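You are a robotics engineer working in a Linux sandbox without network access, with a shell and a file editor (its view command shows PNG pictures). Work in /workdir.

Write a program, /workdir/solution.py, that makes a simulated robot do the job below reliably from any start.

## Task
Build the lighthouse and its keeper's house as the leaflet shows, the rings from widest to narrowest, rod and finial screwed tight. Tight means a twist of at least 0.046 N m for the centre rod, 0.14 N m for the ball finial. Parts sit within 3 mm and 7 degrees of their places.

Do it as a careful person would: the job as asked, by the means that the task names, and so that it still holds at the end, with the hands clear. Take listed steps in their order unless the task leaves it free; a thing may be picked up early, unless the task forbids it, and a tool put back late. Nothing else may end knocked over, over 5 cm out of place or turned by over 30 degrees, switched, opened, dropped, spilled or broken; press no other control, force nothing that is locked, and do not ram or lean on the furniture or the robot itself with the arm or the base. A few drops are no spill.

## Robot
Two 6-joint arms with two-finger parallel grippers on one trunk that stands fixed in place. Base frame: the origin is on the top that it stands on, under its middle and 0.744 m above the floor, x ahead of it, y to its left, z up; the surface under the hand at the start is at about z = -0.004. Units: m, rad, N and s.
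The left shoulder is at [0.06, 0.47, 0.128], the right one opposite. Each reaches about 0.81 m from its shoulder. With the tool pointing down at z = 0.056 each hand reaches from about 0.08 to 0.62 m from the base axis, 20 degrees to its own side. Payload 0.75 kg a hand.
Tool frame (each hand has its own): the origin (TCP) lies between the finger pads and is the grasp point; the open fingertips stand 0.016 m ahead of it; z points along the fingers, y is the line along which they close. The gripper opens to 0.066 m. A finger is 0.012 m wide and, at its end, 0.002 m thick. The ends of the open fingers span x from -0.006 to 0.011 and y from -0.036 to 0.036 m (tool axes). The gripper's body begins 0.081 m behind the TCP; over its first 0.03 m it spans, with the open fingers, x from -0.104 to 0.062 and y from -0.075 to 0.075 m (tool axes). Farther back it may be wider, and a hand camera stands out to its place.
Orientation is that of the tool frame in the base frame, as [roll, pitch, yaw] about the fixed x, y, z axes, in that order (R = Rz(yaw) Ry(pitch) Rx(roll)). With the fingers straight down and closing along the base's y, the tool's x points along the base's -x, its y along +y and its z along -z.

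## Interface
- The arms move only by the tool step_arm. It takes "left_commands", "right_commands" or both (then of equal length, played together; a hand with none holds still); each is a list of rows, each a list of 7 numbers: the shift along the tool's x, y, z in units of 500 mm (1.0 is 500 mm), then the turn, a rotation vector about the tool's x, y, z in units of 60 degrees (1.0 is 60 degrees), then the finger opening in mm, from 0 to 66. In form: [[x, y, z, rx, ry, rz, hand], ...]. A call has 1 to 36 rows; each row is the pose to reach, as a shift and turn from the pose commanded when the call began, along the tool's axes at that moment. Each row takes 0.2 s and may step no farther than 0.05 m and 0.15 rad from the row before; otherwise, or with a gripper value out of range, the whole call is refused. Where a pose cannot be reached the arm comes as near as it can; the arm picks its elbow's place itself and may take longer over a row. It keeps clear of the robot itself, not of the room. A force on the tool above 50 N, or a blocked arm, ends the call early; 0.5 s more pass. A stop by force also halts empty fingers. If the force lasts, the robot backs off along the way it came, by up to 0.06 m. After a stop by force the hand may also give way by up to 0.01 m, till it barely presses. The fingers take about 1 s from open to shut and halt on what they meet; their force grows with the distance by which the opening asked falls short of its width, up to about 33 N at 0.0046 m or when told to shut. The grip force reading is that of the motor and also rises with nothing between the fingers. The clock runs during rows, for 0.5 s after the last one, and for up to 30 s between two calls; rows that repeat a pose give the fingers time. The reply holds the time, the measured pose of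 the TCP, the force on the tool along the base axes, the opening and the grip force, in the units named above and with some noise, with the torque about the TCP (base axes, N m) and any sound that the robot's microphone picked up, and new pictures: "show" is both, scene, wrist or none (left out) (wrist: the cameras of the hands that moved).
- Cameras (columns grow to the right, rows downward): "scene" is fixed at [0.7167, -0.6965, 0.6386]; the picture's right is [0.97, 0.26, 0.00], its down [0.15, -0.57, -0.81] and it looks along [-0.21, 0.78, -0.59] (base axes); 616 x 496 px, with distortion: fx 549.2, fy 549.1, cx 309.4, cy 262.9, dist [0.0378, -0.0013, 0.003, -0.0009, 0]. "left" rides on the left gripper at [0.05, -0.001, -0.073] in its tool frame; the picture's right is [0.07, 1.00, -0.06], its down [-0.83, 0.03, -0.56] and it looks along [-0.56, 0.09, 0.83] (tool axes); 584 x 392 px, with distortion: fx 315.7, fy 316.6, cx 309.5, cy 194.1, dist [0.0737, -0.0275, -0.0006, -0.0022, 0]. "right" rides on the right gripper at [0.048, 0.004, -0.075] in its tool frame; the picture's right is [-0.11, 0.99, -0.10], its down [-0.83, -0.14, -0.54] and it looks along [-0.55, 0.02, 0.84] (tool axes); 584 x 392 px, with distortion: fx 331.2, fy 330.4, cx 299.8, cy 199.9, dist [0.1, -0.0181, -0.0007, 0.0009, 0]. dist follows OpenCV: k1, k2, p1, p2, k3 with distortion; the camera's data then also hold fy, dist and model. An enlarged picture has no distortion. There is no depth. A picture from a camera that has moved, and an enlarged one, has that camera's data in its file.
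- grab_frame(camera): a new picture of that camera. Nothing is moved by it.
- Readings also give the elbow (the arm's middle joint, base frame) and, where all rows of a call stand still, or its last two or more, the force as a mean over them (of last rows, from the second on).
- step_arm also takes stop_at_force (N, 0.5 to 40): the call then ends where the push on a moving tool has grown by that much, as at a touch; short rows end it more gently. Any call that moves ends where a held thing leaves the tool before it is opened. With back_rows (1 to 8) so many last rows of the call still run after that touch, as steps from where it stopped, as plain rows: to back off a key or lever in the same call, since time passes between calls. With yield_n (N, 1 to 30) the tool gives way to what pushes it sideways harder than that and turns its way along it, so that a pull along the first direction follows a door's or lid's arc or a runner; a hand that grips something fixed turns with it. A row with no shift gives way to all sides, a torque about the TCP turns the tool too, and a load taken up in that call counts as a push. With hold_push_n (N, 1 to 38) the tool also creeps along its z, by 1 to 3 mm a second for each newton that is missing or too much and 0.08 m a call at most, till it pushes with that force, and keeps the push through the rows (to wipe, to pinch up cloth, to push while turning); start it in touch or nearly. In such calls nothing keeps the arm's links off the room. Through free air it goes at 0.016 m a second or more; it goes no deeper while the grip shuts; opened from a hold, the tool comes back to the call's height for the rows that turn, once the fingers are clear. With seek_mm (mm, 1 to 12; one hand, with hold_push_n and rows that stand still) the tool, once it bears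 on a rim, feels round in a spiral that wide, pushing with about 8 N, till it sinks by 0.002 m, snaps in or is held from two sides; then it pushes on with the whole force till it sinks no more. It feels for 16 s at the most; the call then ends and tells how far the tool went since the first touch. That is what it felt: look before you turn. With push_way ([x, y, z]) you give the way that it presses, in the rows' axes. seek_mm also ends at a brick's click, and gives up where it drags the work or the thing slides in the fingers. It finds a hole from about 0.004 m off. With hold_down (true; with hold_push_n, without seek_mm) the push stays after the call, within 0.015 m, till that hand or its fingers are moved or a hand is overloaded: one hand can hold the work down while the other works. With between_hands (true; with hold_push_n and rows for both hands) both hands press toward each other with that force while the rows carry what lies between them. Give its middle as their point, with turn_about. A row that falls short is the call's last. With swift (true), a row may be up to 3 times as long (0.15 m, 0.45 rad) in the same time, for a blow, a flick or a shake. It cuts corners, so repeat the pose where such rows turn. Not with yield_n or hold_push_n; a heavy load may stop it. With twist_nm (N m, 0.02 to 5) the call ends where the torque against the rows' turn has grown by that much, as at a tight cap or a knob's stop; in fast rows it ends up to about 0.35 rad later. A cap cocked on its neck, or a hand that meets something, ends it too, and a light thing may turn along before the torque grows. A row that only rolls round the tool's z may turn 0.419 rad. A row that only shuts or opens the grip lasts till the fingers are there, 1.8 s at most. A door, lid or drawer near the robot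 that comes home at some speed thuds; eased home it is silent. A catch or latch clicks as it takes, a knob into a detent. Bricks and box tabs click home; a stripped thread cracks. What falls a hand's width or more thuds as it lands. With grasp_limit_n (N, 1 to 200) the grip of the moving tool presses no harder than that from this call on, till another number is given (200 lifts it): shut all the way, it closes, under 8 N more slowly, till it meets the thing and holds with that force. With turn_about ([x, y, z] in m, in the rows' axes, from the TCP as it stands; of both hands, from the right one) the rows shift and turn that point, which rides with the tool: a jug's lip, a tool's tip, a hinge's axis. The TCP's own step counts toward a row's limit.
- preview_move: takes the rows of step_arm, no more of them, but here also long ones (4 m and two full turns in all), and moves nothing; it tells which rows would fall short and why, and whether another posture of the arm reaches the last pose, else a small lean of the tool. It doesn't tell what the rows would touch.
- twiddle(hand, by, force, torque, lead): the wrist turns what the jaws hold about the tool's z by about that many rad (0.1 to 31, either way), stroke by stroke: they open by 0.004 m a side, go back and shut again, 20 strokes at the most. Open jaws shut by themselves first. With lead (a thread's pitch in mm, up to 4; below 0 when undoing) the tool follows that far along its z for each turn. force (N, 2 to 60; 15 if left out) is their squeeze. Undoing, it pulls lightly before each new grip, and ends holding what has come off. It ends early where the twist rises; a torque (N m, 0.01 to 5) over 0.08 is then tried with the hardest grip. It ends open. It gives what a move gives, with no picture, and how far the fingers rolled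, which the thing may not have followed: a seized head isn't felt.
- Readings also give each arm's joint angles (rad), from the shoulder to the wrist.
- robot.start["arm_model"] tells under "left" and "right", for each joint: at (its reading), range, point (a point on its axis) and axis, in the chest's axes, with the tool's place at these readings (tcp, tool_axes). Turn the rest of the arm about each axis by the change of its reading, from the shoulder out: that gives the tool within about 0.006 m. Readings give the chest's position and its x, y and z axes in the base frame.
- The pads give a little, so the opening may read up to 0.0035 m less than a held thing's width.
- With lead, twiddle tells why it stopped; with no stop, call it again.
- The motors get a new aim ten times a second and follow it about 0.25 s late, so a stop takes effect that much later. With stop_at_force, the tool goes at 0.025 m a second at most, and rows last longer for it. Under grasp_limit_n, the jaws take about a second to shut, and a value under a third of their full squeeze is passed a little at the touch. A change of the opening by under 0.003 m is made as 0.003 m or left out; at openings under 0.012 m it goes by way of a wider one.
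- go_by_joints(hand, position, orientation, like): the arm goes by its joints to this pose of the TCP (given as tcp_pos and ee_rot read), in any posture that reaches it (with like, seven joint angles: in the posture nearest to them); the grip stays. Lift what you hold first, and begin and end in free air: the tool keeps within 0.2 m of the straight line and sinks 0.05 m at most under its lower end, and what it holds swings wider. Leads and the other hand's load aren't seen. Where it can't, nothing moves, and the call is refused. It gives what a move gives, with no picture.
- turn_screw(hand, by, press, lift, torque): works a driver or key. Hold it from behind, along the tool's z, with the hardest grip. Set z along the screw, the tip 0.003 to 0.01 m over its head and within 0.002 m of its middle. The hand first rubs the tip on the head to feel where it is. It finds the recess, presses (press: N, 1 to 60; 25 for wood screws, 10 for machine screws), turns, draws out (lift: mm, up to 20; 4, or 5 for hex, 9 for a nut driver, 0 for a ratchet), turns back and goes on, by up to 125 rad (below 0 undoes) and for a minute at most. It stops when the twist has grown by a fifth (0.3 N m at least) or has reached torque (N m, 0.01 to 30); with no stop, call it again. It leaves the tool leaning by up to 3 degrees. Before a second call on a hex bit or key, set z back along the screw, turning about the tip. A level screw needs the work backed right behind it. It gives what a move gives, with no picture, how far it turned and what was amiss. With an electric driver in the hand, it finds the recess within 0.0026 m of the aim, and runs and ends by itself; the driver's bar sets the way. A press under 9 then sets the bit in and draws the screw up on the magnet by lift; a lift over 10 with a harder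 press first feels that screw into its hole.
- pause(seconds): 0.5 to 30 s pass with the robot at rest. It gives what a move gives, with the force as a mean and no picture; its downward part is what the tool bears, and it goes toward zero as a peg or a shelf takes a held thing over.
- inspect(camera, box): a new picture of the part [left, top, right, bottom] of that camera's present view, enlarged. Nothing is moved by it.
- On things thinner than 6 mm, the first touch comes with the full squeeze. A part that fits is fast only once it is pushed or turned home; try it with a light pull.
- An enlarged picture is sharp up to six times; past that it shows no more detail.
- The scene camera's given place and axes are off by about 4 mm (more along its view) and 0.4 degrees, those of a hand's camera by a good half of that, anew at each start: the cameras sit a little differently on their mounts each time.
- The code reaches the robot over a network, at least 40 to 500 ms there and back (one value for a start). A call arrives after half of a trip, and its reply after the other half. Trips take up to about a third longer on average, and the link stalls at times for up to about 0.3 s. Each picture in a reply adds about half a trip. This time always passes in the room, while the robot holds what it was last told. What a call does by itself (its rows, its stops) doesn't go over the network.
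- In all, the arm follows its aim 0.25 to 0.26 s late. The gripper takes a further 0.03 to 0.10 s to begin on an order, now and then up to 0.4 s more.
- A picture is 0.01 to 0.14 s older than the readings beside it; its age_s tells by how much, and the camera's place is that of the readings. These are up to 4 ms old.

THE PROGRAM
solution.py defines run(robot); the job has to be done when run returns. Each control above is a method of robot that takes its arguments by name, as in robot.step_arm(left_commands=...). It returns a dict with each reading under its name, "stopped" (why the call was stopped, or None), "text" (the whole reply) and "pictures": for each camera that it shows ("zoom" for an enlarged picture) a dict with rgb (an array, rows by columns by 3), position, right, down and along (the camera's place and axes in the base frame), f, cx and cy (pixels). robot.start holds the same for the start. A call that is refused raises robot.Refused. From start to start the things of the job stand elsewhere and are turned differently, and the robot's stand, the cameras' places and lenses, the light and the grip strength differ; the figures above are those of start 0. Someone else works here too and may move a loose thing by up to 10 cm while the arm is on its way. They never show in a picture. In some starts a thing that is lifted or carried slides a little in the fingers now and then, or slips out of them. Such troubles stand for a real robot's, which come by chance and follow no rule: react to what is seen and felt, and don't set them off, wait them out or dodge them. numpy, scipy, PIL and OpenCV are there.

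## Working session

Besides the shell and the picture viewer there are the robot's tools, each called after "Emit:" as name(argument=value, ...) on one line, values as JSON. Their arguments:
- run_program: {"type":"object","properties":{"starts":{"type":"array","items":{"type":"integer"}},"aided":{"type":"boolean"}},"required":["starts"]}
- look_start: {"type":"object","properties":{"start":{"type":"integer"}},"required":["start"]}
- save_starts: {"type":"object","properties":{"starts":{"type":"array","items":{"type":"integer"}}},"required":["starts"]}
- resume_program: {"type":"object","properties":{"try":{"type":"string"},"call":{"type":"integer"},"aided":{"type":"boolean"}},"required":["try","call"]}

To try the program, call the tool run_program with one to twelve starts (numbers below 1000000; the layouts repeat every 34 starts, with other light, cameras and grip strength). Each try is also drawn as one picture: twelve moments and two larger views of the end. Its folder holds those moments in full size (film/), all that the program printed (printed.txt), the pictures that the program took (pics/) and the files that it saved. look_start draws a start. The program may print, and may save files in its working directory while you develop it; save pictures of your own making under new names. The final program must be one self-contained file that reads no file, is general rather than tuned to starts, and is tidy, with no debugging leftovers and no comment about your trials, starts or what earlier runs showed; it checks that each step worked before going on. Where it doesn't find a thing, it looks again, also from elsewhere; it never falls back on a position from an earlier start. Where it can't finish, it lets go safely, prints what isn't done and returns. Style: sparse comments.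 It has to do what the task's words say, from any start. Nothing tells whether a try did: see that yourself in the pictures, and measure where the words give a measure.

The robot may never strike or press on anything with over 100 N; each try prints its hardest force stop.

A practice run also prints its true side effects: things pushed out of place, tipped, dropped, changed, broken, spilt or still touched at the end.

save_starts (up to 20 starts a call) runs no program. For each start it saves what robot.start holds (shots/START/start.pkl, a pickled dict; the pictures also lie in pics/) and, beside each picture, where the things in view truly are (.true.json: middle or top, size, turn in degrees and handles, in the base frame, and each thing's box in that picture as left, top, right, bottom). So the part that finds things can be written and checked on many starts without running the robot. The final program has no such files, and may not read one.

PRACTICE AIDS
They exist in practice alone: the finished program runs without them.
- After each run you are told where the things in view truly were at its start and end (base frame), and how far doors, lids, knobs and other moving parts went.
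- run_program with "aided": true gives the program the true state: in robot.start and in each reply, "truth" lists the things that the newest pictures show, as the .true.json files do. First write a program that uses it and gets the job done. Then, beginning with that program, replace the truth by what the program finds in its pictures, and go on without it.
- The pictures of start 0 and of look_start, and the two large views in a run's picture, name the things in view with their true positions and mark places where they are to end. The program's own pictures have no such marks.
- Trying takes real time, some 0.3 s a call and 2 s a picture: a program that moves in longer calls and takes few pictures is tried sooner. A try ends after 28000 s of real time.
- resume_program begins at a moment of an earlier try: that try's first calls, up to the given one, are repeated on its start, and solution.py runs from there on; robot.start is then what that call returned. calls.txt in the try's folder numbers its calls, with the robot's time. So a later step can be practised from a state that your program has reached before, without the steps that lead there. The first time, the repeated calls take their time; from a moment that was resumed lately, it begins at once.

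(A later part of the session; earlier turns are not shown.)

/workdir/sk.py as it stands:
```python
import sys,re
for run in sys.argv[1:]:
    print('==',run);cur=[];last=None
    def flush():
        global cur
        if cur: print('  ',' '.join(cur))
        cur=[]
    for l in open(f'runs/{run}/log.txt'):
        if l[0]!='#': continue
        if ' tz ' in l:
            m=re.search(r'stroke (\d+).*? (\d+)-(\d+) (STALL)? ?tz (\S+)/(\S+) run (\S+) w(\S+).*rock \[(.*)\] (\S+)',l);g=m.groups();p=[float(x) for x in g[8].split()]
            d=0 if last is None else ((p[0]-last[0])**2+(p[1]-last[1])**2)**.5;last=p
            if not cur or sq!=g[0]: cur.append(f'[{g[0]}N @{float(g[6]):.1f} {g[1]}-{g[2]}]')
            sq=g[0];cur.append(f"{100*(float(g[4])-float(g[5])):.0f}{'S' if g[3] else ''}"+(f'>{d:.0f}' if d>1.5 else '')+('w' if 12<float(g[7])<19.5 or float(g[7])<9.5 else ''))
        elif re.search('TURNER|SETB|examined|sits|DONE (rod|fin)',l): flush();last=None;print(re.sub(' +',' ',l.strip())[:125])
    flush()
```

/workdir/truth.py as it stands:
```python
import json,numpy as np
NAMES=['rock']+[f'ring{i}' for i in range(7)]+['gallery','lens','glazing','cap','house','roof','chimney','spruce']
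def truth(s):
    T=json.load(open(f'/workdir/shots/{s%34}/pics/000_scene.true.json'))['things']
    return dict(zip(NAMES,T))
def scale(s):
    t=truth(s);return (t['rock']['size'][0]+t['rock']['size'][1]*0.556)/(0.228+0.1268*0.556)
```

```bash
cd /workdir && cat src/k_fit.py src/i_find.py; cat exp/hook.py exp/full.py; cat lg.sh st.sh
```

```text
# slack: how far past its seen height a part is run down lightly; light, hard: the least run with each grip, as heights
# can be misjudged; stops: half of a hard stroke; firm: a twist that counts (N m).
THREADS = {'rod': SimpleNamespace(slack=0.2 * MM, light=5 * MM, hard=8.5 * MM, stops=5, firm=0.06),
           'finial': SimpleNamespace(slack=-0.7 * MM, light=4 * MM, hard=7 * MM, stops=3, firm=0.1)}


class Fitter(Handler):
    """Fits parts on their pegs, on the rod and on the threads."""
    run_down = 0.0

    def seat(self, name, height=0.0):
        base, at, _ = SEATS[name]
        return self.things[base].place(*at) @ pose(height * EZ)

    def run_of(self, name):
        return SEATS[name][2] * self.scale.value

    def berth(self, thing):
        name = thing.name
        return Berth(self, thing, self.seat(name), self.run_of(name) + 4 * MM, name in RINGS, (8,))

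    def offset(self, thing):
        return (inv(self.seat(thing.name)) @ thing.T)[:3, 3]

    def around(self, name, low, high):
        return apply(self.seat(name), box((-0.025, 0, 0.025), (-0.025, 0, 0.025), np.linspace(low, high, 3)))

    def company(self, thing, points):
        """A part, the rock, and what is built near some points."""
        return [other for other in self.things.values() if other is thing or other.name == 'rock'
                or other.root.name == 'rock' and other.distance(points).min() < 0.03]

    def watch(self, thing, points, touched=True):
        """Look at a part and what it goes on; a touch may have shifted the rock."""
        rock = self.things['rock']
        self.belief.loosen(rock, spread((2, 2, 0), (0, 0, 1.2)) * (1 if touched else 0.1))
        self.belief.loosen(thing, spread(0.3, 0.4))
        found = self.regard(self.company(thing, points), points)
        if thing not in found or len(found) < 2:
            raise Lost('rock' if thing in found else thing.name)

    def thread(self, arm, depth, enough, within):
        """Line the held part up over its peg or rod, lower it by a depth, and see that it went on by enough."""
        thing = arm.held
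        name, run = thing.name, self.run_of(thing.name)
        points = self.around(name, max(run - 0.025, 0.003), run + 0.03)
        self.witness(arm.other, self.company(thing, points), points)
        self.watch(thing, np.vstack([points, thing.point(thing.shape.corners.clip(None, 30))]), False)
        bias = np.zeros(3)
        for attempt in range(5):
            self.line_up(arm, bias + (run + 3 * MM) * EZ, points, within, attempt > 0)
            for _ in range(2):
                arm.glide(self.tool_for(arm, self.seat(name, max(run - depth, 0)) @ pose(bias)), 0.003, learn=0)
                self.watch(thing, points)
                if self.engaged(thing, enough - 0.7 * MM * (attempt > 1)):
                    return
                bias = (0.5 * bias - self.offset(thing) * (0.6, 0.6, 0)).clip(-1.2 * MM, 1.2 * MM)
                if norm(self.offset(thing)[:2]) > 3 * MM:
                    break
            arm.glide(shifted(arm.T, 0.006 * EZ), 0.004, learn=0)
        raise Setback(f'the {name} does not go on')

    def line_up(self, arm, offset, points, within, touched):
        thing, lead = arm.held, np.zeros(3)
        for k in range(5):
            goal = self.tool_for(arm, self.seat(thing.name) @ pose(offset))
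            arm.glide(shifted(goal, lead), 0.006)
            lead += 0.35 * (k > 0) * (goal - arm.T)[:3, 3].clip(-2 * MM, 2 * MM)
            self.watch(thing, points, touched or self.offset(thing)[2] < offset[2] - 1.5 * MM)
            if norm((self.offset(thing) - offset)[:2]) < within:
                return

    def press_home(self, arm):
        thing, points = arm.held, self.around(arm.held.name, 0.003, 0.03)
        arm.glide(self.tool_for(arm, self.seat(thing.name)), 0.003, learn=0)
        for force in (6, 12, 20, 28, 34):
            before = self.offset(thing)[2]
            if force == 20:
                arm.grip(0.0, 200)
            arm.press(force)
            slid = -self.offset(thing)[2]
            if slid > 1 * MM:
                self.belief.hang(thing, arm, IN_HAND, shifted(thing.T, slid * EZ))
            self.watch(thing, points)
            if force > 6 and before - 0.5 * MM < self.offset(thing)[2] < 1.2 * MM:
                return

    def engaged(self, thing, depth=3 * MM):
        offset = self.offset(thing)
        return norm(offset[:2]) < 4 * MM and offset[2] < self.run_of(thing.name) - depth

    def fit(self, arm):
        name, self.run_down = arm.held.name, 0.0
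        stance = self.carry(arm, self.berth(arm.held))
        if name in PEGGED + SCREWED:
            self.thread(arm, 5.5 * MM, 2.5 * MM, 0.7 * MM)
            if name in PEGGED:
                self.press_home(arm)
        else:
            self.thread(arm, 23 * MM, 15 * MM, (2 if name == 'glazing' else 1.2) * MM)
            arm.glide(self.tool_for(arm, self.seat(name, stance.drop)), 0.007, learn=0)
        self.release(arm, stance)

    def release(self, arm, stance=None):
        """Let go of a part that is on its peg or on the rod."""
        name = arm.held.name
        height = max(self.offset(arm.held)[2], 0.1 * MM) * (name in PEGGED + SCREWED)
        self.let_go(arm, stance, self.things[SEATS[name][0]], self.seat(name, height),
                    spread((0.4, 0.4, 2) if height else (1, 1, 3), 1.5))

    def sits(self, thing, height=2.2 * MM):
        self.watch(thing, np.vstack([self.around(thing.name, 0.003, 0.03), thing.point(thing.shape.corners)]))
        offset, seat = self.offset(thing), self.seat(thing.name)
        turn = abs(wrap(2 * yaw_of(inv(seat) @ thing.T))) / 2 * (thing.name in SQUARE)
        tilt = angle(thing.T[:3, 2], seat[:3, 2])
        return norm(offset[:2]) < 2.2 * MM and offset[2] < height and max(tilt, turn) < 5 * DEG

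    def reseat(self, thing):
        """Take hold again of a part that is not home, and bring it home."""
        here = Berth(self, thing, thing.T)
        stance = transfer(self, here, here)[1]
        if stance is None:
            raise Setback(f'no room to take the {thing.name}')
        arm = stance.arm
        self.take(thing, stance)
        self.witness(arm.other, [thing], thing.point(thing.shape.corners))
        if thing.name in PEGGED:
            self.press_home(arm)
        else:
            for _ in range(2):
                height = self.offset(thing)[2]
                arm.glide(self.tool_for(arm, self.seat(thing.name, max(height - 5 * MM, 0))), 0.003, learn=0)
                self.watch(thing, thing.point(thing.shape.corners))
        self.release(arm, stance)

    def hold_rock(self, brace):
        arm, rock = brace.arm, self.things['rock']
        tool, arm.opening = inv(rock.T) @ brace.site @ brace.grasp, brace.opening
        self.travel(arm, brace.path[-1])
        for height in (0.006, -0.001):
            self.look(arm.camera, [thing for thing in self.things.values() if thing.root is rock])
            arm.glide(shifted(rock.T @ tool, height * EZ), 0.004, learn=0)
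        arm.bear_down(12)
        if (rock.T @ tool - arm.T)[2, 3] > 7 * MM:
            raise Setback('the hand slid off the rock')

    def screw(self, thing):
        """Run a part down its thread in wide, light strokes, then tighten it in short ones with the hardest grip."""
        thread, height = THREADS[thing.name], max(self.offset(thing)[2], 0)
        home = self.run_down + height + thread.slack
        turner, twists, tight = Turner(self, thing), [], False
        while self.run_down < max(home * (height > 1.5 * MM), thread.light):
            turner.stroke(len(turner.grasps), 10)
        turner.feel_friction(thread.stops)
        while not tight and self.run_down < max(home + 2.2 * MM, thread.hard):
            twists.append(turner.stroke(thread.stops, 200))
            tight = sum(twist for twist in twists[-6:] if twist > thread.firm) > 6 * thread.firm
        turner.leave()
        self.belief.loosen(thing, spread((0, 0, 2), 0))
        if not self.sits(thing, (2.5 if tight else 1.2) * MM):
            raise Setback(f'the {thing.name} is not screwed home')


class Turner:
    """Turns an upright part clockwise, stroke by stroke: one hand swings round it, the other holds the rock down."""

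    def __init__(self, cell, thing):
        self.cell, self.thing, self.friction = cell, thing, []
        floor, depth = (ROD_TOP * cell.scale.value / MM - 22, 7) if thing.name == 'rod' else (2.2, 9.5)
        self.opening, self.foot = HOLDS[thing.name][2] + 14, cell.around(thing.name, 0.003, 0.03)
        self.head = np.array(box((-12, 12), (-12, 12), (floor - 20, floor + 30))) * MM
        self.arm, stops, self.brace = widest_swing(cell, thing, floor, depth, self.opening, self.foot)
        arm, self.grasps = self.arm, [stop.grasp for stop in stops]
        edge = min(6, (len(stops) - 1) // 2)
        self.at = self.home = min(range(edge, len(stops) - edge), key=lambda k: abs(stops[k].q[5]))
        tool, q = thing.T @ self.grasps[self.home], stops[self.home].q
        entries = [arm.near(T, q) for by in (0.025, 0.015)
                   for T in (backed_off(tool, by), tool @ pose(-1.6 * by * EZ), shifted(tool, 1.6 * by * EZ))]
        self.entry = next((entry for entry in entries if entry is not None), q - (0, 0.08, 0, 0, 0, 0))
        cell.park(arm)
        if self.brace:
            cell.hold_rock(self.brace)
        else:
            cell.park(arm.other)
        arm.opening = self.opening
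        cell.travel(arm, self.entry)
        cell.watch(thing, self.foot)
        self.peer()
        arm.glide(thing.T @ self.grasps[self.home], 0.006)
        self.peer()

    def peer(self):
        cell, thing, points = self.cell, self.thing, apply(self.thing.T, self.head)
        cell.belief.loosen(thing.root, spread((0.7, 0.7, 0), 0))
        cell.belief.loosen(thing, spread((0, 0, 0.12), 0))
        if not cell.look(self.arm.camera, cell.company(thing, points), points):
            cell.watch(thing, self.foot)

    def sweep(self, to, sink=0.0):
        """Swing towards a stop, as far as there is room."""
        arm, path, first, way = self.arm, [self.arm.q], self.at, 1 if to >= self.at else -1
        obstacles = self.cell.obstacles(arm, [self.thing])
        for k in range(first, int(np.clip(to, 0, len(self.grasps) - 1)) + way, way):
            q = arm.near(shifted(self.thing.T @ self.grasps[k], -sink * EZ), path[-1])
            if k != first and (k - self.home) * way > 0:
                if q is None or arm.room(q) < 0.08 or obstacles.room(arm, q, self.opening, fingers=0.02) < 0.01:
                    break
            if q is not None:
                path.append(q)
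                self.at = k
        if len(path) < 2:
            raise Setback(f'the {self.thing.name} has moved out of reach')
        arm.follow(path[1:] + path[-1:], learn=0)

    def feel_friction(self, stops):
        """Note the torque that an empty stroke reads."""
        self.sweep(self.home - stops)
        self.friction = []
        for to in (self.home, self.home + stops):
            self.sweep(to)
            self.friction.append(self.arm.torque[2])
        self.peer()

    def stroke(self, stops, squeeze):
        """Turn the part over so many stops on each side of the middle; gives the twist at the end."""
        arm, thing = self.arm, self.thing
        self.sweep(self.home - stops - 1)
        self.peer()
        self.sweep(self.at + 1)
        self.friction.append(arm.torque[2])
        arm.grip(0.0, squeeze)
        if arm.empty:
            raise Lost(thing.name)
        first = self.at
        self.sweep(self.home + stops, 0.6 * MM)
        twist = arm.torque[2] - np.quantile(self.friction, 0.6)
        arm.grip(self.opening)
        run = max(self.at - first, 1) * SWING_STEP / (2 * np.pi) * PITCH
        self.cell.run_down += run
        thing.value = shifted(thing.value, -np.clip(self.cell.offset(thing)[2], 0, run) * EZ)
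        self.peer()
        return twist

    def leave(self):
        self.sweep(self.home)
        self.arm.follow(list(np.linspace(self.arm.q, self.entry, 6)[1:]))
        if self.brace:
            self.brace.arm.glide(self.brace.arm.true_pose(self.brace.path[-1]), 0.006, learn=0)


TABLE = np.array(box(np.arange(0.1, 0.8, 0.03), np.arange(-0.63, 0.64, 0.03), (0, 0.1)))


class Finder(Cell):
    """Finds things anywhere on the table."""

    def __init__(self, robot):
        super().__init__(robot)
        self.handled, self.mistaken = set(), []

    def survey(self, camera, view, names):
        """Look for things all over a view; gives the names of those still missing."""
        if 'mat' not in self.things and self.find(camera, teal_only(view), ['mat']):
            return names
        missing = self.find(camera, view, ['rock']) if 'rock' in names else []
        if 'leaflet' not in self.things:
            self.find_leaflet(camera, view)
        return missing + self.find(camera, view, [name for name in names if name != 'rock'])

    def search(self, names):
        """Look for things with the scene camera, then with the hands' cameras; gives the names still missing."""
        for arm in self.arms:
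            self.park(arm)
        view = self.panorama(self.scene, TABLE, 3)
        built = [thing for thing in self.things.values() if thing.name in names and thing.root.name == 'rock']
        there = [thing.name for thing in built if self.study(self.scene, view, thing)]
        names = [name for name in names if name not in there]
        names += self.study_all(self.scene, view, [thing for thing in self.loose() if thing.name not in names + there])
        return self.scout(self.survey(self.scene, view, self.forget(names)))

    def loose(self):
        return [thing for name, thing in self.things.items() if name in ('rock', *SEATS) and thing.parent is self.table]

    def forget(self, names):
        self.things = {name: thing for name, thing in self.things.items() if name == 'rock' or name not in names}
        return names

    def scout(self, names):
        for x, y in itertools.product((0.58, 0.38), (0.12, 0.38, -0.38, -0.12)):
            arm, spot = self.arms[y < 0], np.array([x, y, 0.0])
            if not names or arm.held or 'leaflet' not in self.things:
                continue
            self.park(arm.other)
            options = self.vantages(arm, spot, box((0.33, 0.42), (0, 30, -30), (-15, 0, 15)))
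            if self.visit(arm, options):
                view = self.panorama(arm.camera, TABLE, 2)
                self.study_all(arm.camera, view, [thing for thing in self.things.values() if thing.name not in names])
                names = self.survey(arm.camera, view, names)
        return names

    def vantages(self, arm, point, sides):
        """Clear postures in which a hand's camera sees a point, from sides given as distance, heading and lean."""
        obstacles = self.obstacles(arm)
        for distance, heading, lean in sides:
            R = hand_axes(heading * DEG + np.arctan2(*(point - arm.chain.shoulder)[1::-1]), lean * DEG)
< truncated lines 308-328 >
...oints = thing.point(thing.shape.corners)
            if thing.name in ('rock', *SEATS) and self.sight(camera, points, [thing]) > 0.9:
                if view.inside(view.project(points)).all() and not self.study(camera, view, thing):
                    gone.append(thing.name)
        return gone

    def find_leaflet(self, camera, view):
        view.T, mat = camera.T, self.things['mat']
        S = np.diag(np.r_[spread((35, 35, 1), (1, 1, 4)), 0.02] ** 2)
        fits = [track(view, self.model('leaflet', mat.place(x=-235) @ pose(R=rz(turn))), S, [])
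                for turn in np.arange(-15, 16, 3) * DEG]
        self.put('leaflet', max(fits, key=lambda fit: fit.merit).thing.T, spread(3, 1))

    def on_rock(self, P):
        rock = self.things.get('rock')
        return np.zeros(len(P), bool) if rock is None else rock_margin(rock.local(P)) > 0

    def laid(self, name, way, spot):
        """Models that rest over a spot, flat or tipped on the mat's edge, and how unsure their poses are."""
        at = np.r_[spot, 0][None]
        if name == 'mat':
            rests = [(0, spread((8, 8, 0.1), (0.05, 0.05, 1.5)))]
        elif name == 'rock':
            rests = [(MAT, spread((8, 8, 0.3), (0.1, 0.1, 5)))]
        elif self.on_rock(at)[0]:
            rests = [(MAT + ROCK_TOP * self.scale.value, spread((6, 6, 1.5), (5, 5, 6)))]
        else:
            radius = np.ptp(shape_of(name).corners @ way[:2, :3].T, axis=0).max() / 2 * KIT_SCALE
            outside = self.off_mat(at)[0]
            rests = [(MAT * (outside < radius / 2), spread((6, 6, 0.7), (1.5, 1.5, 6)))]
            rests += [(0.6 * MAT, spread((6, 6, 2.5), (9, 9, 6)))] if -6 * MM < outside < radius + 6 * MM else []
        return [(Thing(name, shape_of(name), shifted(way, np.r_[spot, z]), self.scale, self.table), sigma)
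                for z, sigma in rests]

    def sightings(self, camera, view, chart, screens, name, upset, count):
        """Fits of one part to the blobs of its colour."""
        ways, shape = ways_to_lie(name, upset), shape_of(name)
        large = np.ptp(shape.corners, axis=0).max() > 100
        footprints = [apply(T, shape.corners * KIT_SCALE)[:, :2] for T in (ways if large else ways[:1])]
        fits, reaches = [], (70, 40) * (name == 'mat') + (20,) * int(large) + (9, 5, 4)
        for spot, contrasts in chart.blobs(TINTS[name], footprints, count // 6 if large else count):
            guesses = []
            for k in np.argsort(-contrasts)[:6] if large else range(len(ways)):
                guess = self.laid(name, ways[k], spot)[0][0]
                _, uv, normal, _ = view.outline(guess, spacing=5.0)
                if len(uv) >= 8:
                    origin = guess.T[:3, 3]
                    pixels = view.f / norm(origin - view.T[:3, 3])
                    shrink = max(2, round(pixels * 1.2 * MM))
                    score = view.match(uv, normal, 20 * MM * pixels, shrink)
                    for cell, value in peaks(score, 2, 3 if large else 1):
                        at = view.on_level(view.project(origin) + (cell - len(score) // 2) * shrink, origin[2])
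                        guesses.append((value, k, spot + (at - origin)[:2], len(uv)))
            for value, k, at, whole in sorted(guesses, key=lambda guess: -guess[0])[:10 if large else 4]:
                for guess, sigma in self.laid(name, ways[k], at) if value > 0.2 else []:
                    S = self.belief.between(guess, camera) + np.diag(np.r_[sigma, 0.008] ** 2)
                    fit = Fit(view, guess, S, view.in_front(guess, screens, 10), reaches)
                    fit.sigma = sigma
                    fit.rank = (fit.merit + min(contrasts.max() - 0.35, 0) - self.suspicion(fit.thing, upset)
                                + 0.5 * min(fit.count / whole - 0.5, fit.count / 22 - 1, 0)
                                + 0.1 * (name in ('mat', 'rock', 'gallery')))
                    fit.rank += 0.15 * stud_seen(view, fit.thing) if name == 'rod' else 0
                    fits.append(fit)
        return fits

    def suspicion(self, thing, upset):
        """Parts are seldom upset before they are handled, or far off the mat; a sighting may have proved false."""
        false = sum(name == thing.name and norm((T - thing.T)[:3, 3]) < 0.025 and T[:3, 2] @ thing.T[:3, 2] > 0.7
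                    for name, T in self.mistaken)
        beyond = (inv(self.things.get('mat', thing).T) @ thing.T)[0, 3] - 0.18
        return 0.12 * false + upset * (0.02 if thing.name in (*self.handled, *SMALL) else 0.13) + 3 * max(beyond, 0)

    def near_mat(self, P, within):
        reach = np.min([np.linalg.norm(P - arm.chain.shoulder, axis=1) for arm in self.arms], axis=0)
        return (self.off_mat(P) < within) & (reach < 0.83)

    def charts(self, view, screens, names):
        level = self.table.T[2, 3]
        if names == ['mat']:
            yield Chart(view, level + MAT, screens, lambda P: P[:, 0] > 0)
            return
        yield Chart(view, level + 0.018, screens, lambda P: self.near_mat(P, 0.16 if len(names) > 4 else 0.3))
        if len(names) <= 4 and names != ['rock']:
            yield Chart(view, level + 0.035, [thing for thing in screens if thing.name != 'rock'], self.on_rock)

    def find(self, camera, view, names):
        """Take on the plainest sightings first; gives the names of the things still missing."""
        names = list(names)
        for count, upsets, least in ((12, [False], 0.8), (30, [False, True], 0.64)):
            if not names:
                break
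            view.T = camera.T
            screens = [thing for thing in self.screens(camera) if not {thing.name, thing.root.name} & {*names, 'mat'}]
            fits = [fit for chart in self.charts(view, screens, names) for name in names for upset in upsets
                    for fit in self.sightings(camera, view, chart, screens, name, upset, count)]
            # The finial's plain outline fits the lens too, so it has the last choice.
            for fit in sorted(fits, key=lambda fit: 0.15 * (fit.thing.name == 'finial') - fit.rank):
                middle = fit.thing.point(fit.thing.shape.corners.mean(0))[None]
                if fit.thing.name in names and fit.rank > least:
                    if all(other.distance(middle)[0] > 2 * MM for other in screens):
                        names.remove(fit.thing.name)
                        screens.append(self.adopt(camera, view, fit))
        return names

    def adopt(self, camera, view, fit):
        found, since = fit.thing, camera.T @ inv(view.T)
        thing = self.put(found.name, since @ fit.prior, fit.sigma)
        self.belief.learn(thing, camera, found.at(since @ found.T), fit.info)
        if thing.name == 'rod' and 'rests' not in self.things:
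            self.put_rests()
        return thing

    def put_rests(self):
        rod = self.things['rod'].T
        self.put('rests', pose((*rod[:2, 3], self.table.T[2, 3] + MAT), rz(np.arctan2(rod[1, 2], rod[0, 2]))),
                 spread(1, 1))


import pickle, time, traceback, sys, os, types
np.set_printoptions(precision=1,suppress=True,linewidth=200)
LOG=None
def log(*a):
    global LOG
    LOG=LOG or open('log.txt','w');print(*a,file=LOG,flush=True)
TRUE={'rock base':'rock','gallery':'gallery','beacon lens':'lens','lamp glazing':'glazing','tower roof':'cap','keeper house':'house','house roof':'roof','chimney':'chimney','toy spruce':'spruce'}
class Tap:
    def __init__(s,robot): s.r=robot;s.start=robot.start;s.Refused=robot.Refused;s.log=[];s.truth={};s.n=0;s.clock=0;s.cell=None;s.eat(robot.start)
    def eat(s,r):
        for t in r.get('truth') or []:
            n=TRUE.get(t['name'])
            if t['name']=='tower ring' and s.cell: n=min(RINGS,key=lambda m:abs(2*shape_of(m).corners[:,0].max()*s.cell.scale.value-t['size'][0]))
            if n: s.truth[n]=t
    def __getattr__(s,k):
        def f(**a):
            r=getattr(s.r,k)(**a);s.n+=1;s.eat(r);s.clock=r.get('clock',s.clock)
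            if k not in('inspect','grab_frame'):
                s.last=r
                s.log.append((s.n,k,{x:y for x,y in r.items() if x not in('pictures','truth','text')}))
                extra=[l for l in r['text'].split('\n') if l.strip() and not l.startswith(('left_','right_','chest','clock'))]
                extra=[l for l in extra if 'joints allow' not in l and not l.startswith(('stops so far','stopped in'))]
                if r['stopped'] or extra: log(f'!   [{s.n} {k}]',r['stopped'] or '',' / '.join(extra)[:300])
            return r
        return f
def hooked(Base):
    class Dev(Base):
        def __init__(s,robot,ck=None):
            tap=Tap(robot)
            if ck:
                class U(pickle.Unpickler):
                    def persistent_load(u,i): return tap if i=='robot' else shape_of(i[1]) if i[0]=='shape' else globals()[i[1]]
                tap.n,tap.truth,d=U(open(ck,'rb')).load();s.handled=set();s.mistaken=[];s.__dict__.update(d)
                for a in s.arms: a.__dict__.setdefault('adrift',False);a.__dict__.setdefault('stance',None);a.trunk=Thing('trunk',TRUNK,pose(a.chain.shoulder),Scale(MM))
            else: super().__init__(tap)
            tap.cell=s;s.view=None;s.t0=time.time()
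        def save(s):
            s.flush();shapes={id(t.shape):n for n,t in s.things.items()}
            class P(pickle.Pickler):
                def persistent_id(p,o):
                    if o is s.robot: return 'robot'
                    if id(o) in shapes: return ('shape',shapes[id(o)])
                    if isinstance(o,type) and globals().get(o.__name__) is o: return ('class',o.__name__)
            pickle.dump(dict(log=s.robot.log),open('log.pkl','wb'))
            with open(f'ck{s.robot.n}.pkl','wb') as f: P(f).dump((s.robot.n,s.robot.truth,s.__dict__))
        def say(s,*a): log(f'#{s.robot.n} t{s.robot.clock:.0f} r{time.time()-s.t0:.0f}',*a)
        def flush(s):
            if s.view is not None: cv2.imwrite(s.file,s.im[...,::-1],[1,85])
            s.view=s.im=None
        def snap(s,camera,box):
            s.flush();s.view=v=super().snap(camera,box);s.im=v.rgb.copy();s.file=f'L{s.robot.n:04d}{camera.name[0]}.jpg';return v
        def err(s,t):
            tr=s.robot.truth.get(t.name)
            if tr is None: return ''
            c=t.shape.corners;top=max([c[:,2].max()]+[z+h for _,z,h in t.shape.wires])
            return f"err{(t.point((c.min(0)+(*c.max(0)[:2],top))/2)-tr['centre'])/MM} tilt {angle(t.T[:3,2],EZ)/DEG:.1f}/{tr.get('tilt',0)}"
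        def study(s,camera,view,thing,*a,**k):
            global track
            t0=track;got=[]
            def track(*a): got.append(t0(*a));return got[-1]
            view.T=camera.T;before=thing.at(thing.T)
            try: ok=super().study(camera,view,thing,*a,**k)
            finally: track=t0
            if not got: return ok
            f=ok or got[0]
            if view is s.view:
                oth=view.in_front(before,s.screens(camera),20)
                for t,col,sp in((before,(255,255,0),14),(f.thing,(0,255,0) if ok else (255,0,255),7)):
                    for u in view.outline(t,oth,sp)[1]: cv2.circle(s.im,(int(u[0]),int(u[1])),0 if sp>9 else 1,col,-1)
            if f.count: log(f'   {s.robot.n}{camera.name[0]} {thing.name:8s}{"" if ok else " NO"}{"" if f is got[0] else " MOVED"} sh{f.share:.2f} n{f.count} su{f.surprise:.0f} d{gap(before.T,f.thing.T)/spread(1,1)}',s.err(thing))
            return ok
        def finish(s):
            s.flush();pickle.dump(dict(log=s.robot.log),open('log.pkl','wb'))
    return Dev
def resumed(robot,Base):
    import glob
    want=[l.split() for l in open('/workdir/resume.txt') if l.strip()]
    me=os.getcwd().split('start')[-1].split('_')[0]
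    ck=[w[0] for w in want if w[0].split('start')[-1].split('/')[0].split('_')[0]==me] if robot.start['clock']>0 else []
    return hooked(Base)(robot,'/workdir/runs/'+ck[-1] if ck else None)
def traced(Base):
    class T(Base):
        def step(s,n):
            s.save();s.say('STEP',n);super().step(n);t=s.things[n];r=s.things['rock'];tr=s.robot.truth.get('rock',{})
            s.say('DONE',n,s.offset(t)/MM,'rock',r.T[:2,3]/MM,'%.1f'%(yaw_of(r.T)/DEG))
        def take(s,t,st):
            s.say('pick',st.arm.side,'lean %.0f cost %.1f'%(np.arctan2(-st.grasp[2,0],-st.grasp[2,2])/DEG,st.cost));super().take(t,st);s.say('width %.1f/%.1f sq %.0f'%(st.arm.width,st.width,st.arm.squeeze),gap(inv(st.grasp),t.value)/spread(1,1))
        def watch(s,t,P,*a):
            super().watch(t,P,*a);r=s.things['rock']
            log('   ',s.robot.n,sys._getframe(1).f_code.co_name,s.offset(t)/MM,'tilt %.1f'%(angle(t.T[:3,2],s.seat(t.name)[:3,2])/DEG),'rock',r.T[:2,3]/MM,'%.1f'%(yaw_of(r.T)/DEG),t.parent.force if isinstance(t.parent,Arm) else '')
        def let_go(s,arm,st,*a): s.say('let go drop %.0f'%(st.drop/MM if st else -1));super().let_go(arm,st,*a)
        def examine(s,t):
            a=angle(t.T[:3,2],EZ)/DEG;super().examine(t);s.say('examined',t.name,'tilt %.0f -> %.0f'%(a,angle(t.T[:3,2],EZ)/DEG))
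        def note(s,e): s.say('SETBACK',e,'<',' '.join(f.name for f in traceback.extract_tb(e.__traceback__)[2:]));super().note(e)
        def panorama(s,cam,*a):
            v=super().panorama(cam,*a);s.flush()
            if 'mat' not in s.things:
                me=os.getcwd().split('start')[-1];cv2.imwrite(f'/workdir/pano/{me}.png',v.rgb[...,::-1])
                pickle.dump(dict(f=v.f,cx=v.centre[0],cy=v.centre[1],T=v.T,start=s.robot.start),open(f'/workdir/pano/{me}.pkl','wb'))
            else: cv2.imwrite(f'P{s.robot.n:04d}.jpg',v.rgb[...,::-1])
            return v
        def survey(s,cam,v,names):
            m=super().survey(cam,v,names);s.say('survey',cam.name,len(names),'missing',m);return m
    return T
class Turner(Turner):
    def __init__(s,c,t):
        h=c.offset(t)[2]/MM;super().__init__(c,t);c.save();c.say('TURNER h %.1f'%h,s.arm.side,len(s.grasps)*7.5,'home',s.home,'lean %.0f'%(angle(s.grasps[0][:3,2],-EZ)/DEG),'brace',s.brace and s.brace.arm.force)
    def sweep(s,*a):
        f=s.at;super().sweep(*a)
        if len(a)>1: s.tz=s.arm.torque[2];s.f=f;s.w=s.arm.width;s.sq=s.arm.squeeze
    def stroke(s,*a):
        t=super().stroke(*a);r=s.thing.root
        s.cell.say('stroke',*a[1:],f'{s.f}-{s.at}','tz %.2f/%.2f run %.2f w%.1f sq%.0f'%(s.tz,s.tz-t,s.cell.run_down/MM,s.w,s.sq),s.cell.offset(s.thing)/MM,'rock',r.T[:2,3]/MM,'%.1f'%(yaw_of(r.T)/DEG));return t
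def run(robot):
    c=resumed(robot,traced(Builder))
    try:
        c.build()
        c.stand_clear()
        c.say('FINISHED',c.undone())
    except Exception: log(traceback.format_exc())
    c.save();c.finish()
#!/bin/bash
# lg.sh run [pattern] [n]
grep -v '^   [0-9]' runs/$1*/log.txt | grep -E "${2:-.}" | tail -${3:-40} | cut -c1-190
#!/bin/bash
grep -E '^#.*(stroke|TURNER|SETB|examined|sits|STEP (rod|fin)|DONE (rod|fin))' runs/$1/log.txt | sed -E 's/ t[0-9]+ r[0-9]+ stroke//; s/ +/ /g' | cut -c1-130
```

```bash
cd /workdir && ls runs | grep 031; ls runs/031_start145; cat dev.py | head -150
```

```text
031_start145
031_start156
031_start158
031_start159
031_start160
031_start161
031_start162
031_start164
031_start165
031_start167
031_start168
031_start169
L0005s.jpg
L0006s.jpg
L0007s.jpg
L0008s.jpg
L0009s.jpg
L0010s.jpg
L0011s.jpg
L0012s.jpg
L0013s.jpg
L0015r.jpg
L0018r.jpg
L0019s.jpg
L0022l.jpg
L0025l.jpg
L0027l.jpg
L0028s.jpg
L0031r.jpg
L0033r.jpg
L0035r.jpg
L0038r.jpg
L0041r.jpg
L0043s.jpg
L0044l.jpg
L0045r.jpg
L0047s.jpg
L0048l.jpg
L0049r.jpg
L0051s.jpg
L0052l.jpg
L0053r.jpg
L0055s.jpg
L0056l.jpg
L0057r.jpg
L0060s.jpg
L0061l.jpg
L0062r.jpg
L0064s.jpg
L0065l.jpg
L0066r.jpg
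L0069s.jpg
L0070l.jpg
L0071r.jpg
L0074l.jpg
L0076l.jpg
L0078l.jpg
L0081l.jpg
L0083l.jpg
L0085s.jpg
L0086r.jpg
L0087l.jpg
L0089s.jpg
L0090r.jpg
L0091l.jpg
L0093s.jpg
L0094r.jpg
L0095l.jpg
L0097s.jpg
L0098r.jpg
L0099l.jpg
L0101s.jpg
L0102r.jpg
L0103l.jpg
L0105s.jpg
L0106r.jpg
L0107l.jpg
L0109s.jpg
L0110r.jpg
L0111l.jpg
L0113s.jpg
L0114r.jpg
L0115l.jpg
L0118s.jpg
L0119r.jpg
L0120l.jpg
L0122s.jpg
L0123r.jpg
L0124l.jpg
L0127s.jpg
L0128r.jpg
L0129l.jpg
L0156s.jpg
calls.txt
ck129.pkl
ck131.pkl
ck133.pkl
ck135.pkl
ck137.pkl
ck139.pkl
ck141.pkl
ck143.pkl
ck145.pkl
ck147.pkl
ck149.pkl
ck151.pkl
ck156.pkl
ck4.pkl
ck71.pkl
film
film.png
log.pkl
log.txt
pics
printed.txt
solution.py
import glob,json,pickle,sys,os,time
for _f in sorted(glob.glob('/workdir/src/[a-y]_*.py')): exec(compile(open(_f).read(),_f,'exec'))
from truth import truth,NAMES,scale as tscale
from PIL import Image
np.set_printoptions(precision=2,suppress=True,linewidth=220)
def kscale(s): return tscale(s)*0.9625*MM
def load(f):
    p=json.load(open(f[:-4]+'.json'));p['rgb']=np.array(Image.open(f).convert('RGB'));return p
def sheet(ims,out,cols):
    w=max(i.shape[1] for i in ims);h=max(i.shape[0] for i in ims)
    W=np.zeros((h*((len(ims)+cols-1)//cols),w*min(cols,len(ims)),3),np.uint8)
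    for k,i in enumerate(ims): W[(k//cols)*h:(k//cols)*h+i.shape[0],(k%cols)*w:(k%cols)*w+i.shape[1]]=i
    Image.fromarray(W).save(out)
def logpics(run):
    L=pickle.load(open(run+'/log.pkl','rb'));files=sorted(glob.glob(run+'/pics/*zoom.png'));k=0
    for e in L:
        if 'zoom' in e['r']['pictures']: e['file']=files[k];k+=1
    return L
def meas(r,h): return pose(r[h+'_tcp_pos'],Rotation.from_euler('xyz',r[h+'_ee_rot']).as_matrix())
def start(s): return pickle.load(open(f'/workdir/shots/{s}/start.pkl','rb'))
def chain(h,s=4): st=start(s);return Chain(st['arm_model'][h],np.array(st['chest position']))
def pano(s):
    d=pickle.load(open(f'/workdir/pano/{s}.pkl','rb'));d['rgb']=np.array(Image.open(f'/workdir/pano/{s}.png').convert('RGB'))
    return View(d,d['T']),d
NEW=['rock']+RINGS+['gallery','lens','glazing','cap','house','roof','chimney','spruce']
def tru(s): return dict(zip(NEW,truth(s).values()))
def draw(view,things,others=(),im=None):
    im=view.rgb.copy() if im is None else im
    for t in [t for t in things if t.name!="rests"]:
        for u in view.outline(t,view.in_front(t,others,0),3)[1]: cv2.circle(im,(int(u[0]),int(u[1])),0 if im.shape[1]<700 else 1,(255,0,255),-1)
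    return im
def ck(path,cls=None):
    class U(pickle.Unpickler):
        def persistent_load(u,i): return None if i=='robot' else shape_of(i[1]) if i[0]=='shape' else globals()[i[1]]
    n,tr,d=U(open(path if os.path.exists(path) else '/workdir/runs/'+path,'rb')).load()
    c=object.__new__(cls or Handler);c.__dict__.update(d);c.truth=tr;c.arms[0].other,c.arms[1].other=c.arms[::-1];return c
def topview(c,extra=(),k=700):
    im=np.full((int(.85*k),int(1.4*k),3),255,np.uint8)
    for t in sorted(list(c.things.values())+list(extra),key=lambda t:t.name!='mat'):
        for h in t.shape.hulls:
            X=t.point(h.points);uv=np.c_[(X[:,1]+.7)*k,X[:,0]*k].astype(np.int32)
            cv2.polylines(im,[cv2.convexHull(uv)],True,(200,0,0) if t in extra else (0,0,0),1)
        if t not in extra: cv2.putText(im,t.name[:3]+t.name[-1],(int((t.T[1,3]+.7)*k)-12,int(t.T[0,3]*k)),0,.33,(0,0,255))
    for a in c.arms: cv2.circle(im,(int((a.chain.shoulder[1]+.7)*k),int(.06*k)),int(.6*k),(0,200,0))
    return im
def last(run,cls=None): return ck(max(glob.glob(f'/workdir/runs/{run}/ck*.pkl'),key=lambda f:int(f.split('/ck')[-1][:-4])),cls or Builder)
def leanof(T): return np.arctan2(-T[2,0],-T[2,2])/DEG
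def why(c,b,arm,hold):
    opts=[(*o,g) for g in map(hold.grasp,hold.turns) for o in b.paths(arm,b.T@g)]
    if not opts: return 'reach'
    best=None
    for st,path,g in opts:
        op=min(hold.width+b.spares[-1],66)
        G=np.array([[b.obstacles[arm].gap_to(p) for p in arm.parts(q,op)] for q in path])+(0.005,0,-.004,-.004)
        if best is None or G.min()>best[0]: best=(G.min(),'fpFU'[G.min(0).argmin()],st)
    s=b.best(arm,hold)
    return f'OK{s.cost:.1f}' if s else f'{best[1]}{best[0]/MM:.0f}(s{best[2]:.0f})'
def explain(c,name,mc=9):
    t=c.things[name];src=Berth(c,t,t.T);tg=c.berth(t)
    print(name,t.T[:3,3]/MM,'tilt %.0f'%(angle(t.T[:3,2],EZ)/DEG),'->',tg.T[:3,3]/MM)
    for h in holds_for(t,src.lying):
        r=[why(c,b,a,h) for a in c.arms for b in(src,tg)]
        if -45<leanof(h.T)<75 and h.cost<mc: print('  lean %.0f w%.0f c%.1f'%(leanof(h.T),h.width,h.cost),'L',*r[:2],'R',*r[2:])
def shot(run,n,c):
    "the zoom picture of call n with the camera where checkpoint c puts it"
    d='/workdir/runs/'+run;Ls=sorted(glob.glob(d+'/L*.jpg'));k=[int(f[-9:-5]) for f in Ls].index(n);side=Ls[k][-5]
    p=load(sorted(glob.glob(d+'/pics/*zoom.png'),key=lambda f:int(f.split('/')[-1].split('_')[0]))[k])
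    r=[r for m,_,r in pickle.load(open(d+'/log.pkl','rb'))['log'] if m<n][-1]
    for a in c.arms: a.take(r)
    cam={'s':c.scene,'l':c.arms[0].camera,'r':c.arms[1].camera}[side]
    return View(p,cam.T),cam
def readings(run): return {n:r for n,_,r in pickle.load(open(f'/workdir/runs/{run}/log.pkl','rb'))['log']}
def before(run,n): return ck(max([f for f in glob.glob(f'/workdir/runs/{run}/ck*.pkl') if int(f.split('/ck')[-1][:-4])<=n],key=lambda f:int(f.split('/ck')[-1][:-4])),Builder)
def gaps(c,arm,q=None,lim=0.04):
    o=[]
    for p in arm.parts(q)+([arm.held] if arm.held and q is None else []):
        for t in list(c.things.values())+arm.other.parts()+[arm.other.trunk]:
            d=p.distance(t.point(t.shape.skin)).min()
            if d<lim and t is not arm.held and t.name!='mat': o.append(f'{p.name}-{t.name} {d/MM:.0f}')
    return o

def rawshot(run,n):
    d='/workdir/runs/'+run;Ls=sorted(glob.glob(d+'/L*.jpg'));k=[int(f[-9:-5]) for f in Ls].index(n)
    p=load(sorted(glob.glob(d+'/pics/*zoom.png'),key=lambda f:int(f.split('/')[-1].split('_')[0]))[k]);return View(p,camera_pose(p))
```

```bash
cd /workdir && python3 sk.py 031_start156 031_start159 031_start160 031_start161 031_start162 031_start164 031_start165 031_start167 031_start169; for s in 156 159 160 161 162 164 165 167 169; do echo == $s; ./lg.sh 031_start$s 'SETB|FINISHED' 10; done
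```

```text
== 031_start156
#203 t286 r453 examined chimney tilt 0 -> 0
#296 t446 r721 TURNER h 4.9 right 142.5 home 10 lean 50 brace [-9.9 8.9 16.6]
   [10N @0.3 1-18] -6 -7 -7 -6 -6 -3 -5 -5 -6 -8 -7 -9 -6 -2 6 [200N @5.5 5-15] 16 9 7 10
#439 t794 r2890 DONE rod [-0. 0. 0.] rock [405.7 -80.2] 92.9
#800 t1456 r3986 examined finial tilt 0 -> 0
#849 t1552 r4214 TURNER h 6.2 right 135.0 home 10 lean 50 brace [-3.7 4.7 17. ]
   [10N @0.3 1-17] -4 -3 -3 -3 -3 -4 -8 -2 -5 -4 -5 0 -1 -4 -2 -3 1 [200N @5.8 7-13] 31 48
#991 t1902 r7787 DONE finial [-0. -0. 0.] rock [404.6 -76.6] 92.9
== 031_start159
#73 t132 r185 SETBACK lost sight of the house < step take take
#98 t195 r282 examined house tilt 2 -> 0
#228 t401 r571 examined chimney tilt 1 -> 0
#354 t581 r912 TURNER h 4.8 right 157.5 home 11 lean 50 brace [-5.6 5. 14.6]
   [10N @0.4 1-20] -6 -7 -5 -3 -1 0 -3 -6 1 -4 -3 -6 -3 [200N @5.3 6-16] 4 48
#469 t880 r2678 DONE rod [0. 0. 0.] rock [ 397.1 -108.3] 66.7
#878 t1600 r3846 examined finial tilt 1 -> 1
#935 t1702 r4105 TURNER h 6.6 right 142.5 home 9 lean 40 brace [-1.3 0.5 17.9]
   [10N @0.3 1-18] -6 -1 -2 -9 -9 -5 -2 -25 0 -2 -1 0 -3 3 -1 9 15 [200N @6.2 6-12] 56 52
#1077 t2060 r7149 DONE finial [-0. -0. 0.] rock [ 397.8 -107. ] 67.0
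== 031_start160
#33 t81 r108 SETBACK lost sight of the spruce < step take take
#56 t124 r160 examined spruce tilt 0 -> 0
#225 t378 r563 examined chimney tilt 0 -> 0
#315 t550 r847 TURNER h 6.7 left 157.5 home 10 lean 50 brace [ 0.2 -1.9 18.6]
   [10N @0.4 1-20] -1 2 5 2 6 7 2 3 5 0 5 3 4 4 2 4 7 9 [200N @7.3 5-15] 11 12 11 15
#478 t1002 r3469 DONE rod [-0. 0. 0.] rock [419.5 -4.7] 92.5
#841 t1758 r4651 examined finial tilt 1 -> 2
#882 t1858 r4910 TURNER h 8.0 left 150.0 home 10 lean 50 brace [ 1.2 -0.8 18.5]
   [10N @0.4 1-19] 9 8 11 2 7 11 4 8 4 5 3 4 6 6 8 2 4 -1 4 14 [200N @7.6 7-13] 30 35
#1045 t2310 r9289 DONE finial [0. 0. 0.] rock [418.1 -6.4] 93.2
== 031_start161
#174 t280 r424 examined chimney tilt 0 -> 0
#267 t438 r690 TURNER h 5.1 left 322.5 home 21 lean 0 brace [ 4.4 1. 19. ]
   [10N @0.8 1-42] 7 4 8 6 6 9 17 [200N @6.2 16-26] 21 21
#352 t675 r1932 DONE rod [0. 0. 0.] rock [420.1 62.8] 98.7
#704 t1354 r3257 examined finial tilt 1 -> 1
#748 t1448 r3508 TURNER h 6.1 left 180.0 home 12 lean 40 brace [-0.4 0.2 17.9]
   [10N @0.5 1-23] -7 -3 -5 -2 -7 -2 -4 -1 3 -2 1 0 [200N @5.6 9-15] 11 20 20 33
#869 t1755 r6230 DONE finial [0. 0. 0.] rock [422.7 60.3] 102.9
== 031_start162
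#233 t329 r534 examined chimney tilt 1 -> 0
#342 t496 r843 TURNER h 5.2 left 120.0 home 7 lean 50 brace [11.4 2.2 22.2]
   [10N @0.3 1-15] -2 1 0 -2 4 2 3 4 0 1 1 3 2 -1 9 7 7 -1 7 [200N @5.8 2-12] 7>2 6 -2 7 -3 9 -1 6 -5 0 7 6 0 5 6
#589 t1047 r4587 DONE rod [ 0. -0. 0.] rock [462. -49.6] 78.3
#984 t1757 r5737 examined finial tilt 0 -> 1
#1029 t1859 r5944 TURNER h 6.3 left 112.5 home 7 lean 60 brace [-2.6 -3.4 18.9]
   [10N @0.3 1-14] 8 7 7 -6 5 7 0 4 -2 6 3 8 0 2 4 4 8 7 -3 6 14 [200N @5.8 4-10] 11 32 17 21
#1213 t2302 r10222 DONE finial [0. 0. 0.] rock [460. -51.5] 76.9
== 031_start164
#188 t292 r466 examined chimney tilt 0 -> 0
#290 t458 r746 TURNER h 5.7 right 127.5 home 10 lean 50 brace [-1.2 1. 17.3]
   [10N @0.3 1-16] -4 -2 -3 -5 -4 -4 -4 1 -4 -1 -1 -4 -3 -4 -3 1 -3 -1 -4 [200N @6.2 5-15] -4 1 0 -3 4 3 -3 4 4 10 -4 10 4
#524 t1005 r3966 DONE rod [0. 0. 0.] rock [435.6 -97.1] 95.8
#875 t1677 r4957 examined finial tilt 0 -> 1
#922 t1772 r5155 TURNER h 7.2 left 112.5 home 7 lean 60 brace [ 5.1 1.1 18.3]
   [10N @0.3 1-14] -3 -12 -3 2 -3 -2 0 -3 -4 -6 -3 -2 3 -2 1 -1 -1 -4 -1 -2 0 4 -4 0 6 [200N @6.9 4-10] 15w 21w 26w
#1127 t2306 r9069 DONE finial [-0. -0. 0.] rock [437.7 -97. ] 97.7
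== 031_start165
#167 t282 r432 examined chimney tilt 1 -> 1
#248 t446 r704 TURNER h 5.6 left 142.5 home 9 lean 50 brace [ 8. 2.4 20.5]
   [10N @0.3 1-18] 4 -2 1 4 2 4 -4 4 3 4 1 -1 3 -4 0 5 0 [200N @6.2 4-14] 7 7 26
#397 t817 r3259 DONE rod [0. 0. 0.] rock [395.2 -46.9] 85.7
#744 t1493 r4386 examined finial tilt 0 -> 1
#797 t1595 r4641 TURNER h 7.4 left 135.0 home 8 lean 50 brace [-3.1 -3.5 20. ]
   [10N @0.3 1-17] 6 7 -8 5 2 5 4 3 4 6 7 5 3 4 2 7 1 6 6 22 19 [200N @7.1 5-11] 33 43
#967 t2009 r8883 DONE finial [0. 0. 0.] rock [396.7 -44. ] 84.4
== 031_start167
#33 t76 r106 SETBACK lost sight of the spruce < step take take
#56 t118 r154 examined spruce tilt 0 -> 0
#208 t341 r512 examined chimney tilt 0 -> 0
#315 t504 r794 TURNER h 7.1 left 165.0 home 11 lean 50 brace [-4.4 -3.1 17.8]
   [10N @0.4 1-21] -2 -4 -8 -6 2 -4 1 -5 -2 -1 -4 -5 -7 -4 3 3 -2 7 [200N @7.7 6-16] 25 18
#464 t910 r2128 DONE rod [0. 0. 0.] rock [442.1 33.8] 77.6
#837 t1602 r3272 examined finial tilt 19 -> 19
#889 t1727 r3563 TURNER h 7.2 left 157.5 home 10 lean 50 brace [-8.5 -7. 15.8]
   [10N @0.4 1-20] -1 -3 5 2 -3 0 5 4 -5 4 1 6 -4 5 5 -6 2 [200N @6.8 7-13] -13 0 4 6 18 34 46
#1066 t2171 r7389 DONE finial [0. 0. 0.] rock [440.7 38. ] 78.0
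== 031_start169
#163 t258 r402 examined chimney tilt 0 -> 0
#260 t415 r681 TURNER h 5.4 left 157.5 home 10 lean 50 brace [-2. -2.3 17.6]
   [10N @0.4 1-20] 1 0 5 3 4 2 2 1 0 0 -6 0 3 2 10 [200N @6.2 5-15] -2 -3 -2 -7 -16 -9 3 0 -3 -35 0 -6 -1
#465 t898 r3671 DONE rod [0. 0. 0.] rock [483.5 33.1] 90.8
#916 t1711 r5017 examined finial tilt 0 -> 1
#969 t1797 r5214 TURNER h 6.9 left 150.0 home 10 lean 50 brace [ 7.9 3.6 18.1]
   [10N @0.4 1-19] -4 0 0 3 5 4 4 5 -3 4 2 4 3 1 0 12 7 [200N @6.5 7-13] 23 29 17
#1118 t2168 r9092 DONE finial [ 0. -0. 0.] rock [484.4 34.8] 89.6
== 156
#994 t1915 r7800 FINISHED []
== 159
#73 t132 r185 SETBACK lost sight of the house < step take take
#1080 t2073 r7161 FINISHED []
== 160
#33 t81 r108 SETBACK lost sight of the spruce < step take take
#1048 t2323 r9299 FINISHED []
== 161
#872 t1768 r6241 FINISHED []
== 162
#1216 t2316 r10233 FINISHED []
== 164
#1130 t2319 r9082 FINISHED []
== 165
#970 t2023 r8896 FINISHED []
== 167
#33 t76 r106 SETBACK lost sight of the spruce < step take take
#1069 t2183 r7401 FINISHED []
== 169
#1121 t2181 r9103 FINISHED []
```

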